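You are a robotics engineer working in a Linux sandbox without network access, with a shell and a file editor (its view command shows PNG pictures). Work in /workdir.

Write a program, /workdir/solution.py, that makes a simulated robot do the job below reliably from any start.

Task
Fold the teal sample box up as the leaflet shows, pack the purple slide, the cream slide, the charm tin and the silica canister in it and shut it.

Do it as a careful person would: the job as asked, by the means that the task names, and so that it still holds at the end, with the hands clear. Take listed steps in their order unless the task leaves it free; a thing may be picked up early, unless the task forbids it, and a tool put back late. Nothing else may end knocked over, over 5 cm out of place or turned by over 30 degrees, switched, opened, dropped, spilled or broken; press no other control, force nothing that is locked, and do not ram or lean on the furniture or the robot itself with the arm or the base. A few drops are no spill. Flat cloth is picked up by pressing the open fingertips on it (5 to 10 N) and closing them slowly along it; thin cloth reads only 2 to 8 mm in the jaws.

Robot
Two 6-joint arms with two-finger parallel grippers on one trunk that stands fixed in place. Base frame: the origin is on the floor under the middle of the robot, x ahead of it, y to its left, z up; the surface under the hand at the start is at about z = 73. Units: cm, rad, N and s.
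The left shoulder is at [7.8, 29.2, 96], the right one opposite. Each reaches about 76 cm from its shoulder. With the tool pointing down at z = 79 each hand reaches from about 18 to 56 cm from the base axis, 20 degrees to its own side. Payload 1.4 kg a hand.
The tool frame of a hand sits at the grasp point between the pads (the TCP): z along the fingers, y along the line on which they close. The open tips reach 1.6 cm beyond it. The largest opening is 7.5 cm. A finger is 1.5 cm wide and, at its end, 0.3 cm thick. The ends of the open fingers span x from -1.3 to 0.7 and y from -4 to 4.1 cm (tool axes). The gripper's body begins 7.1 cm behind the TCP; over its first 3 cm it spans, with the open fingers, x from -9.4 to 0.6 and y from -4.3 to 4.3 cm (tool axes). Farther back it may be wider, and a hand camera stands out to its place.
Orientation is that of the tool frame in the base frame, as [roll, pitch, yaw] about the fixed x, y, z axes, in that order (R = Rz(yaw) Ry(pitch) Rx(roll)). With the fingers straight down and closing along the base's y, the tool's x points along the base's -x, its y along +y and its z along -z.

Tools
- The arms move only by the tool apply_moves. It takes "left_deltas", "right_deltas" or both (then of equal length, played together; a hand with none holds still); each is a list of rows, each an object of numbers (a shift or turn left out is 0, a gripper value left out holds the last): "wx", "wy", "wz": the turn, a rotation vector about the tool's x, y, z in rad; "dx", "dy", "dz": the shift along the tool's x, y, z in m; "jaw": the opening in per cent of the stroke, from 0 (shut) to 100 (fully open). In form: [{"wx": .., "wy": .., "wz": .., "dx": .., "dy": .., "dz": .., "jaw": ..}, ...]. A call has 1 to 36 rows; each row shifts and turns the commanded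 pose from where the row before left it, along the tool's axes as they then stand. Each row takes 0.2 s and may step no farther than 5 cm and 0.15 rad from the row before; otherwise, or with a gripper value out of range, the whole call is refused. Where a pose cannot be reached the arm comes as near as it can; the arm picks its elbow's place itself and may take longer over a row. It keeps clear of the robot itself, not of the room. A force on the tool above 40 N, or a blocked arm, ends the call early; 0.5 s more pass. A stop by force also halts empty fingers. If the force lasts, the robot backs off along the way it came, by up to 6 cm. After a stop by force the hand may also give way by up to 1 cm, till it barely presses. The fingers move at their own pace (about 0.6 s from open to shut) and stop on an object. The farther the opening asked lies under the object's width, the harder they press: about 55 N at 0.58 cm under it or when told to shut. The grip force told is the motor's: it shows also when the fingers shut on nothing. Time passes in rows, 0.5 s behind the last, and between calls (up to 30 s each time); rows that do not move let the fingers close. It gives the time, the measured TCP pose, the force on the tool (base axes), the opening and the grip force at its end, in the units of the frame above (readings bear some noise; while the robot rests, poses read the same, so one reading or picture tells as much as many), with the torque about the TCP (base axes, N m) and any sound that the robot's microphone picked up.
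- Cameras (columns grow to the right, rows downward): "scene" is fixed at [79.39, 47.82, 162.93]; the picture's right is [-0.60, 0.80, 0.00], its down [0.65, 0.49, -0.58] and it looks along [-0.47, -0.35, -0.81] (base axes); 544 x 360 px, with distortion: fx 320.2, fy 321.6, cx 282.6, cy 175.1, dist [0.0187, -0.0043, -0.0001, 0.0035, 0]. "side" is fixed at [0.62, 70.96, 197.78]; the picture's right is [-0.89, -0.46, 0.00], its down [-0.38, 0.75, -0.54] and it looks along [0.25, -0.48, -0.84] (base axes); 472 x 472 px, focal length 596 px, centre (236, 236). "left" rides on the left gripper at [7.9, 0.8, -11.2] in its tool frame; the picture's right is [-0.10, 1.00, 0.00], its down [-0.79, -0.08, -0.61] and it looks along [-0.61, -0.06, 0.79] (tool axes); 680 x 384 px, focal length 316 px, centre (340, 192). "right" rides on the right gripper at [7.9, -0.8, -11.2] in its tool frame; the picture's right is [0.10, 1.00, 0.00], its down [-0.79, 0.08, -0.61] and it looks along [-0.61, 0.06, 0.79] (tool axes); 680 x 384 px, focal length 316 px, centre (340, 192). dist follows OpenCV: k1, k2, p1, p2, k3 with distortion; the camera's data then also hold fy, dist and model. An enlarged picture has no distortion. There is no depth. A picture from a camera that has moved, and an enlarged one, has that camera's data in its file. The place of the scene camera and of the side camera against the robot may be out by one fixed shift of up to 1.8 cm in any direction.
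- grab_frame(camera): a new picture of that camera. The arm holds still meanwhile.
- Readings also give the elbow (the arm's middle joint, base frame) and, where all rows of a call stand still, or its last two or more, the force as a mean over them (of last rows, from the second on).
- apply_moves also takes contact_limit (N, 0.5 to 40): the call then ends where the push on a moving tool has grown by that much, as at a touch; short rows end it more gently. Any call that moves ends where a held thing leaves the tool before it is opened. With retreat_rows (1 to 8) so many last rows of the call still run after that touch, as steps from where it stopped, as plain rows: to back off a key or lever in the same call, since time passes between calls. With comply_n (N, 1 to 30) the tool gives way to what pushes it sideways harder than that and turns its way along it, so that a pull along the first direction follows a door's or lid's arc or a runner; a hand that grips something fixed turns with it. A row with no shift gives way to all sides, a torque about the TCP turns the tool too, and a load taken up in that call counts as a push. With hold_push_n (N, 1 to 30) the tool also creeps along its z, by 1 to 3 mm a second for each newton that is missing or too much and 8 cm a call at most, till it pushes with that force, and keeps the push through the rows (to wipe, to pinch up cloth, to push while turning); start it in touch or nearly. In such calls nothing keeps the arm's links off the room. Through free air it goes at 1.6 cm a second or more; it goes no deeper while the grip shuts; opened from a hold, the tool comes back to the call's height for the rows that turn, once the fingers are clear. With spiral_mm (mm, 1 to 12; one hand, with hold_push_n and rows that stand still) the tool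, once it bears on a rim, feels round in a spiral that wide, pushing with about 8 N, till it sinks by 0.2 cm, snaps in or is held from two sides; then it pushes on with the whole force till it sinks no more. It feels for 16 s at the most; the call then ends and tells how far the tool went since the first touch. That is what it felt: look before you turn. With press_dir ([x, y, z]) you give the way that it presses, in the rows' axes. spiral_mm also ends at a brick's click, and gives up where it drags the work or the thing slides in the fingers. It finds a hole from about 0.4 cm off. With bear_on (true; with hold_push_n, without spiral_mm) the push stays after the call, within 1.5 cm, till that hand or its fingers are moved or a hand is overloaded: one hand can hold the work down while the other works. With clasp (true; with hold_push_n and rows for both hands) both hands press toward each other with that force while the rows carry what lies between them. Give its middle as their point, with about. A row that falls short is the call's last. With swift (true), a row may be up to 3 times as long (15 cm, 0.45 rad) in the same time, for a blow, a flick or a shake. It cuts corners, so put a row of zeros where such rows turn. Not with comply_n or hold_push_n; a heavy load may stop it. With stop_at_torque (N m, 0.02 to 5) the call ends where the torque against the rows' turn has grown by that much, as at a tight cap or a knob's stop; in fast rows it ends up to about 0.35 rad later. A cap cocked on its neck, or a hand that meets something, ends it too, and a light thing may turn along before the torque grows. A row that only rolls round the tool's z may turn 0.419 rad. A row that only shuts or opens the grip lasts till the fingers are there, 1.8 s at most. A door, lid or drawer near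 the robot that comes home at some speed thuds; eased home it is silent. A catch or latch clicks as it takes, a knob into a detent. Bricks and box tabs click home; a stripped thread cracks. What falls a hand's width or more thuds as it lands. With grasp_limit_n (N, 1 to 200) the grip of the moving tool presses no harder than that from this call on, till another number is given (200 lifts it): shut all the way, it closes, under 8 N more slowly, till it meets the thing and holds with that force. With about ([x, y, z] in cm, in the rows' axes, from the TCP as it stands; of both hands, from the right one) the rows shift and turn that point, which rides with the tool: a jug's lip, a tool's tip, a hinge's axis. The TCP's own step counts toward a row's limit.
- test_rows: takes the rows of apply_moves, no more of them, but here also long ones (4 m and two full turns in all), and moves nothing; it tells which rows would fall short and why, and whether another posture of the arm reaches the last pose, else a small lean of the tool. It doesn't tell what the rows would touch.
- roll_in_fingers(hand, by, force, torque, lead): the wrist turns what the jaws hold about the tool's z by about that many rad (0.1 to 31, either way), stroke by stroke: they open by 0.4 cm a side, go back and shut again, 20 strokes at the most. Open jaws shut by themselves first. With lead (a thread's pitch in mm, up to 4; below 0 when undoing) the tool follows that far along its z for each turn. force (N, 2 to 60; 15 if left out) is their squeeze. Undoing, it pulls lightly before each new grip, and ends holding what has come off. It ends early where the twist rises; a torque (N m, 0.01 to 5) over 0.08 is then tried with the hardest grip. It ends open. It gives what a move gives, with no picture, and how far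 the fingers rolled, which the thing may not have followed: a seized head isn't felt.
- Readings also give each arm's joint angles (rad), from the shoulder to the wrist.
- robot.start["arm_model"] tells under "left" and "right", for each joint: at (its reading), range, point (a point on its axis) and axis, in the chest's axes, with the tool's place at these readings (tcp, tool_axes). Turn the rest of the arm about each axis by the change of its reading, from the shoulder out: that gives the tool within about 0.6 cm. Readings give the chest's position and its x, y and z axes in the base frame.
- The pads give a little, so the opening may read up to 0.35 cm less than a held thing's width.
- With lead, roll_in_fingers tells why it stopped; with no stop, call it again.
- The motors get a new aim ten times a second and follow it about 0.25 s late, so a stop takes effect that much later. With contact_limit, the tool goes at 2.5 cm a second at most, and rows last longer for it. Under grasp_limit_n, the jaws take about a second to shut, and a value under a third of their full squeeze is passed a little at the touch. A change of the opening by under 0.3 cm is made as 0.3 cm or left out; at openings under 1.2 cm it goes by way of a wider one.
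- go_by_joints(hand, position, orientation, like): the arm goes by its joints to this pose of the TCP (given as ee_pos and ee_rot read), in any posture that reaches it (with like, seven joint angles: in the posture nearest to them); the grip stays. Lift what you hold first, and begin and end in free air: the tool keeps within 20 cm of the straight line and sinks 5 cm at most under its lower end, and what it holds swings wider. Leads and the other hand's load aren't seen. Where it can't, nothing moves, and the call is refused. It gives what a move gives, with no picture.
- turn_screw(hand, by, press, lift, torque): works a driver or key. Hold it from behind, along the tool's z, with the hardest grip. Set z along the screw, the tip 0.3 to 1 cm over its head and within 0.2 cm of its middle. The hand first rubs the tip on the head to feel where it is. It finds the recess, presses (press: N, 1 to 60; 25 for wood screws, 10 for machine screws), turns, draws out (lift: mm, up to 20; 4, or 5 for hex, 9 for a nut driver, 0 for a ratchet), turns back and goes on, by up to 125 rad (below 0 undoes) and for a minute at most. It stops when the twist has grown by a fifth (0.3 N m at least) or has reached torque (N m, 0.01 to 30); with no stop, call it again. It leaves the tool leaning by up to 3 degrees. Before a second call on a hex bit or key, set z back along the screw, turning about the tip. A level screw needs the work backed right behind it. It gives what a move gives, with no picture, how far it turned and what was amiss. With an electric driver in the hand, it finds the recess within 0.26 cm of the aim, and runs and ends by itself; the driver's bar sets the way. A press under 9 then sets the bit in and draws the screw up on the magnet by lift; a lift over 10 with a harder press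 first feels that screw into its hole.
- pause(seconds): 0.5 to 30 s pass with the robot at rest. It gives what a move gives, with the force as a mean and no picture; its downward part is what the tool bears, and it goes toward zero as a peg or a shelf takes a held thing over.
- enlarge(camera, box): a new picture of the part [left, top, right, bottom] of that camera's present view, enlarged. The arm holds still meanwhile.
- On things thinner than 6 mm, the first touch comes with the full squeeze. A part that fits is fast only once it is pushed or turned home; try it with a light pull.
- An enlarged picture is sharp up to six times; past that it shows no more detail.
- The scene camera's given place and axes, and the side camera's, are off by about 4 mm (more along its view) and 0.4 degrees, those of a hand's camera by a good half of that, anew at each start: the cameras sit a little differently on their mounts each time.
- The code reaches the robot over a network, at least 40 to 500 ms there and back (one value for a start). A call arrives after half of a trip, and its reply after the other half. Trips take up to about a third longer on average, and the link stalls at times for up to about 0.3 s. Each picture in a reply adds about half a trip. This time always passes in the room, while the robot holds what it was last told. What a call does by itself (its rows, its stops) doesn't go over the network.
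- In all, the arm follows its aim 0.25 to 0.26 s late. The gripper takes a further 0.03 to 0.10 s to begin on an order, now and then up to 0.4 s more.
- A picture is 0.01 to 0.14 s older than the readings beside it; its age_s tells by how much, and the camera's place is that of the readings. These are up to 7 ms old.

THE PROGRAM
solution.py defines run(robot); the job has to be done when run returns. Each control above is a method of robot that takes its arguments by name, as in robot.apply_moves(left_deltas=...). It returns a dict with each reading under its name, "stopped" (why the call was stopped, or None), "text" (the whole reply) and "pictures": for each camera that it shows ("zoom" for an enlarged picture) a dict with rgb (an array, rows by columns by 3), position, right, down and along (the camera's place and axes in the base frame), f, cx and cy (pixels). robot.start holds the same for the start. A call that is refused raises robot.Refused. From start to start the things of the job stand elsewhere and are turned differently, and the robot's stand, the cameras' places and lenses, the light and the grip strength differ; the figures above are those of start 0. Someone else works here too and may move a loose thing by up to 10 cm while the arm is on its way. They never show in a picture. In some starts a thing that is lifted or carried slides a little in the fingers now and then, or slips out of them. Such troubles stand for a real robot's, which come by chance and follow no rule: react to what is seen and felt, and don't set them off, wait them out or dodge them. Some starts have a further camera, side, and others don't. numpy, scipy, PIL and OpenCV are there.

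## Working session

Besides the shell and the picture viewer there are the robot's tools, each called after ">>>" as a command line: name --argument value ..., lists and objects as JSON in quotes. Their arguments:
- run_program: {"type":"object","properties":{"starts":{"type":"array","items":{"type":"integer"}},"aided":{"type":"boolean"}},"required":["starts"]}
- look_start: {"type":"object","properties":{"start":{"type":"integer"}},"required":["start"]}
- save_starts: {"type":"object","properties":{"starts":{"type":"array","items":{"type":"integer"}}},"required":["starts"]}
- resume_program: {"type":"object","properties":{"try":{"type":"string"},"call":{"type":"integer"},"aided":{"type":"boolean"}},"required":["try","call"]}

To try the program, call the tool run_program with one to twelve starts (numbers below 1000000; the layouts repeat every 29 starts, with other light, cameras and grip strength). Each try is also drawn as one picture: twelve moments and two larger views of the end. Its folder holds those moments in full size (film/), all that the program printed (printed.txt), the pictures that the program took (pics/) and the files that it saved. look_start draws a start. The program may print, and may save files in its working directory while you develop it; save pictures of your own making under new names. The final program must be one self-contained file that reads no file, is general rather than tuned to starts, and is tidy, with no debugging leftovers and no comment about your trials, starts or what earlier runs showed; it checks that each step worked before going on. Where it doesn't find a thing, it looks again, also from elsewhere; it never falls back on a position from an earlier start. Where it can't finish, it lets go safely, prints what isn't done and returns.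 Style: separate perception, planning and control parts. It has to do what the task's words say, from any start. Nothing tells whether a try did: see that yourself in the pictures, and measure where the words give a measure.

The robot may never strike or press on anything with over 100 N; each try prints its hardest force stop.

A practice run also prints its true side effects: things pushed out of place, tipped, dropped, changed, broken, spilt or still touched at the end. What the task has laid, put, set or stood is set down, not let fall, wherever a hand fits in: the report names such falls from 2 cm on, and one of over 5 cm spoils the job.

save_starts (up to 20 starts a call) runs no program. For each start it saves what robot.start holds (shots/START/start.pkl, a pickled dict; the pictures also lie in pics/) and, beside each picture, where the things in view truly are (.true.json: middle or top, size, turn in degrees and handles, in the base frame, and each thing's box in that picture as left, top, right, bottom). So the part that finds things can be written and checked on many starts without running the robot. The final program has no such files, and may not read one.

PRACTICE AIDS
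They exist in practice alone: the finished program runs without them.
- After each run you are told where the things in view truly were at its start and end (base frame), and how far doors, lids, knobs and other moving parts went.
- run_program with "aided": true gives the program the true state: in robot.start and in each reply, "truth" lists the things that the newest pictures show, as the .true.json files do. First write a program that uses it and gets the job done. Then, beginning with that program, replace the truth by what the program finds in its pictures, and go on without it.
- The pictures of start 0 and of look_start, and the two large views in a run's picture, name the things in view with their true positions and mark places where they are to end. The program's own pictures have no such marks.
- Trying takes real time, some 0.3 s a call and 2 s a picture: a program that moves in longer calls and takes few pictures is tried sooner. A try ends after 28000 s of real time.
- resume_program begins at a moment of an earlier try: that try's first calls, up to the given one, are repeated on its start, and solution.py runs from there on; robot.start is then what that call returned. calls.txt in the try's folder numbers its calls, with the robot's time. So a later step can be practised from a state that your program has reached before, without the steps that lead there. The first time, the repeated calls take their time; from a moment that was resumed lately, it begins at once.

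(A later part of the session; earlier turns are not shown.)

View /workdir/tmp/c.png

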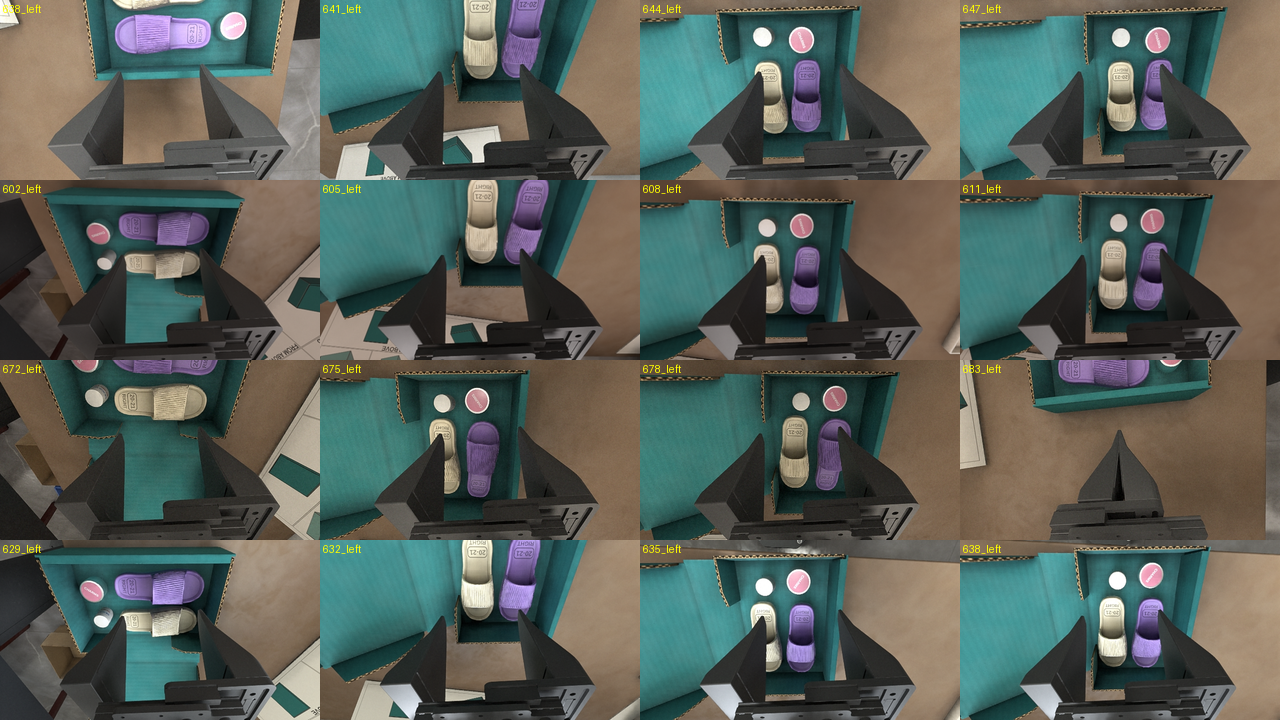

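View /workdir/runs/143_start1160/film.png

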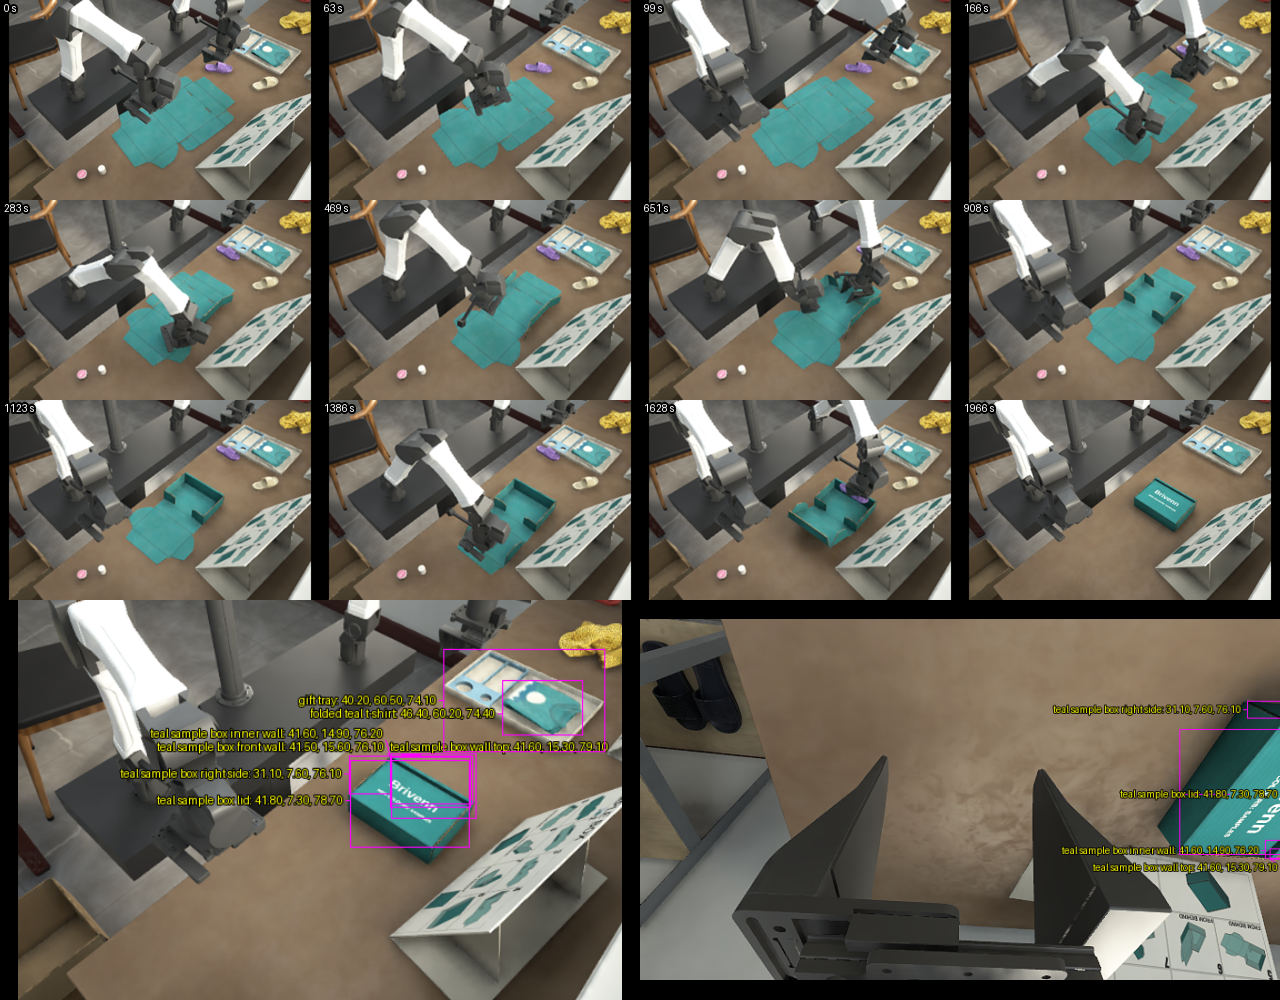

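```bash
cd /workdir && md5sum solution.py runs/143_start1177/solution.py runs/140_start1180/solution.py && grep -n -E "\bopen\(|pickle|truth|np\.load|imread|imwrite" solution.py; grep -n "def steps" -A22 solution.py; cat runs/14[0-3]_start*/printed.txt | sort | uniq -c; for r in runs/14[0-3]_start*; do tail -1 $r/calls.txt; done | awk '{print $2}' | sort -n | sed -n '1p;$p'
```

```text
9787230199ea2cbcd6c88183976b49b1  solution.py
9787230199ea2cbcd6c88183976b49b1  runs/143_start1177/solution.py
9787230199ea2cbcd6c88183976b49b1  runs/140_start1180/solution.py
2602:    def steps(self):
2603-        return [("finding the things", self.survey), ("making room", self.make_room),
2604-                ("the side walls", self.fold_sides), ("the ears", self.fold_ears), ("the front wall", self.fold_front),
2605-                ("the lid", self.fold_lid), *((f"packing the {s.name}", partial(self.pack, s.name)) for s in SAMPLES),
2606-                ("checking the packing", self.check_packing), ("shutting the box", self.shut)]
2607-
2608-
2609-def run(robot):
2610-    job = Job(robot)
2611-    steps = job.steps()
2612-    try:
2613-        while steps:
2614-            steps[0][1]()
2615-            steps.pop(0)
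2616-        print("The box is folded, packed and shut.")
2617-    except Exception as trouble:  # whatever ends the job early, the hands still let go
2618-        print(f"Stopped: {trouble}. Not done: {', '.join(name for name, _ in steps)}.")
2619-    job.withdraw()
     29 The box is folded, packed and shut.
1690.6
2154.5
```

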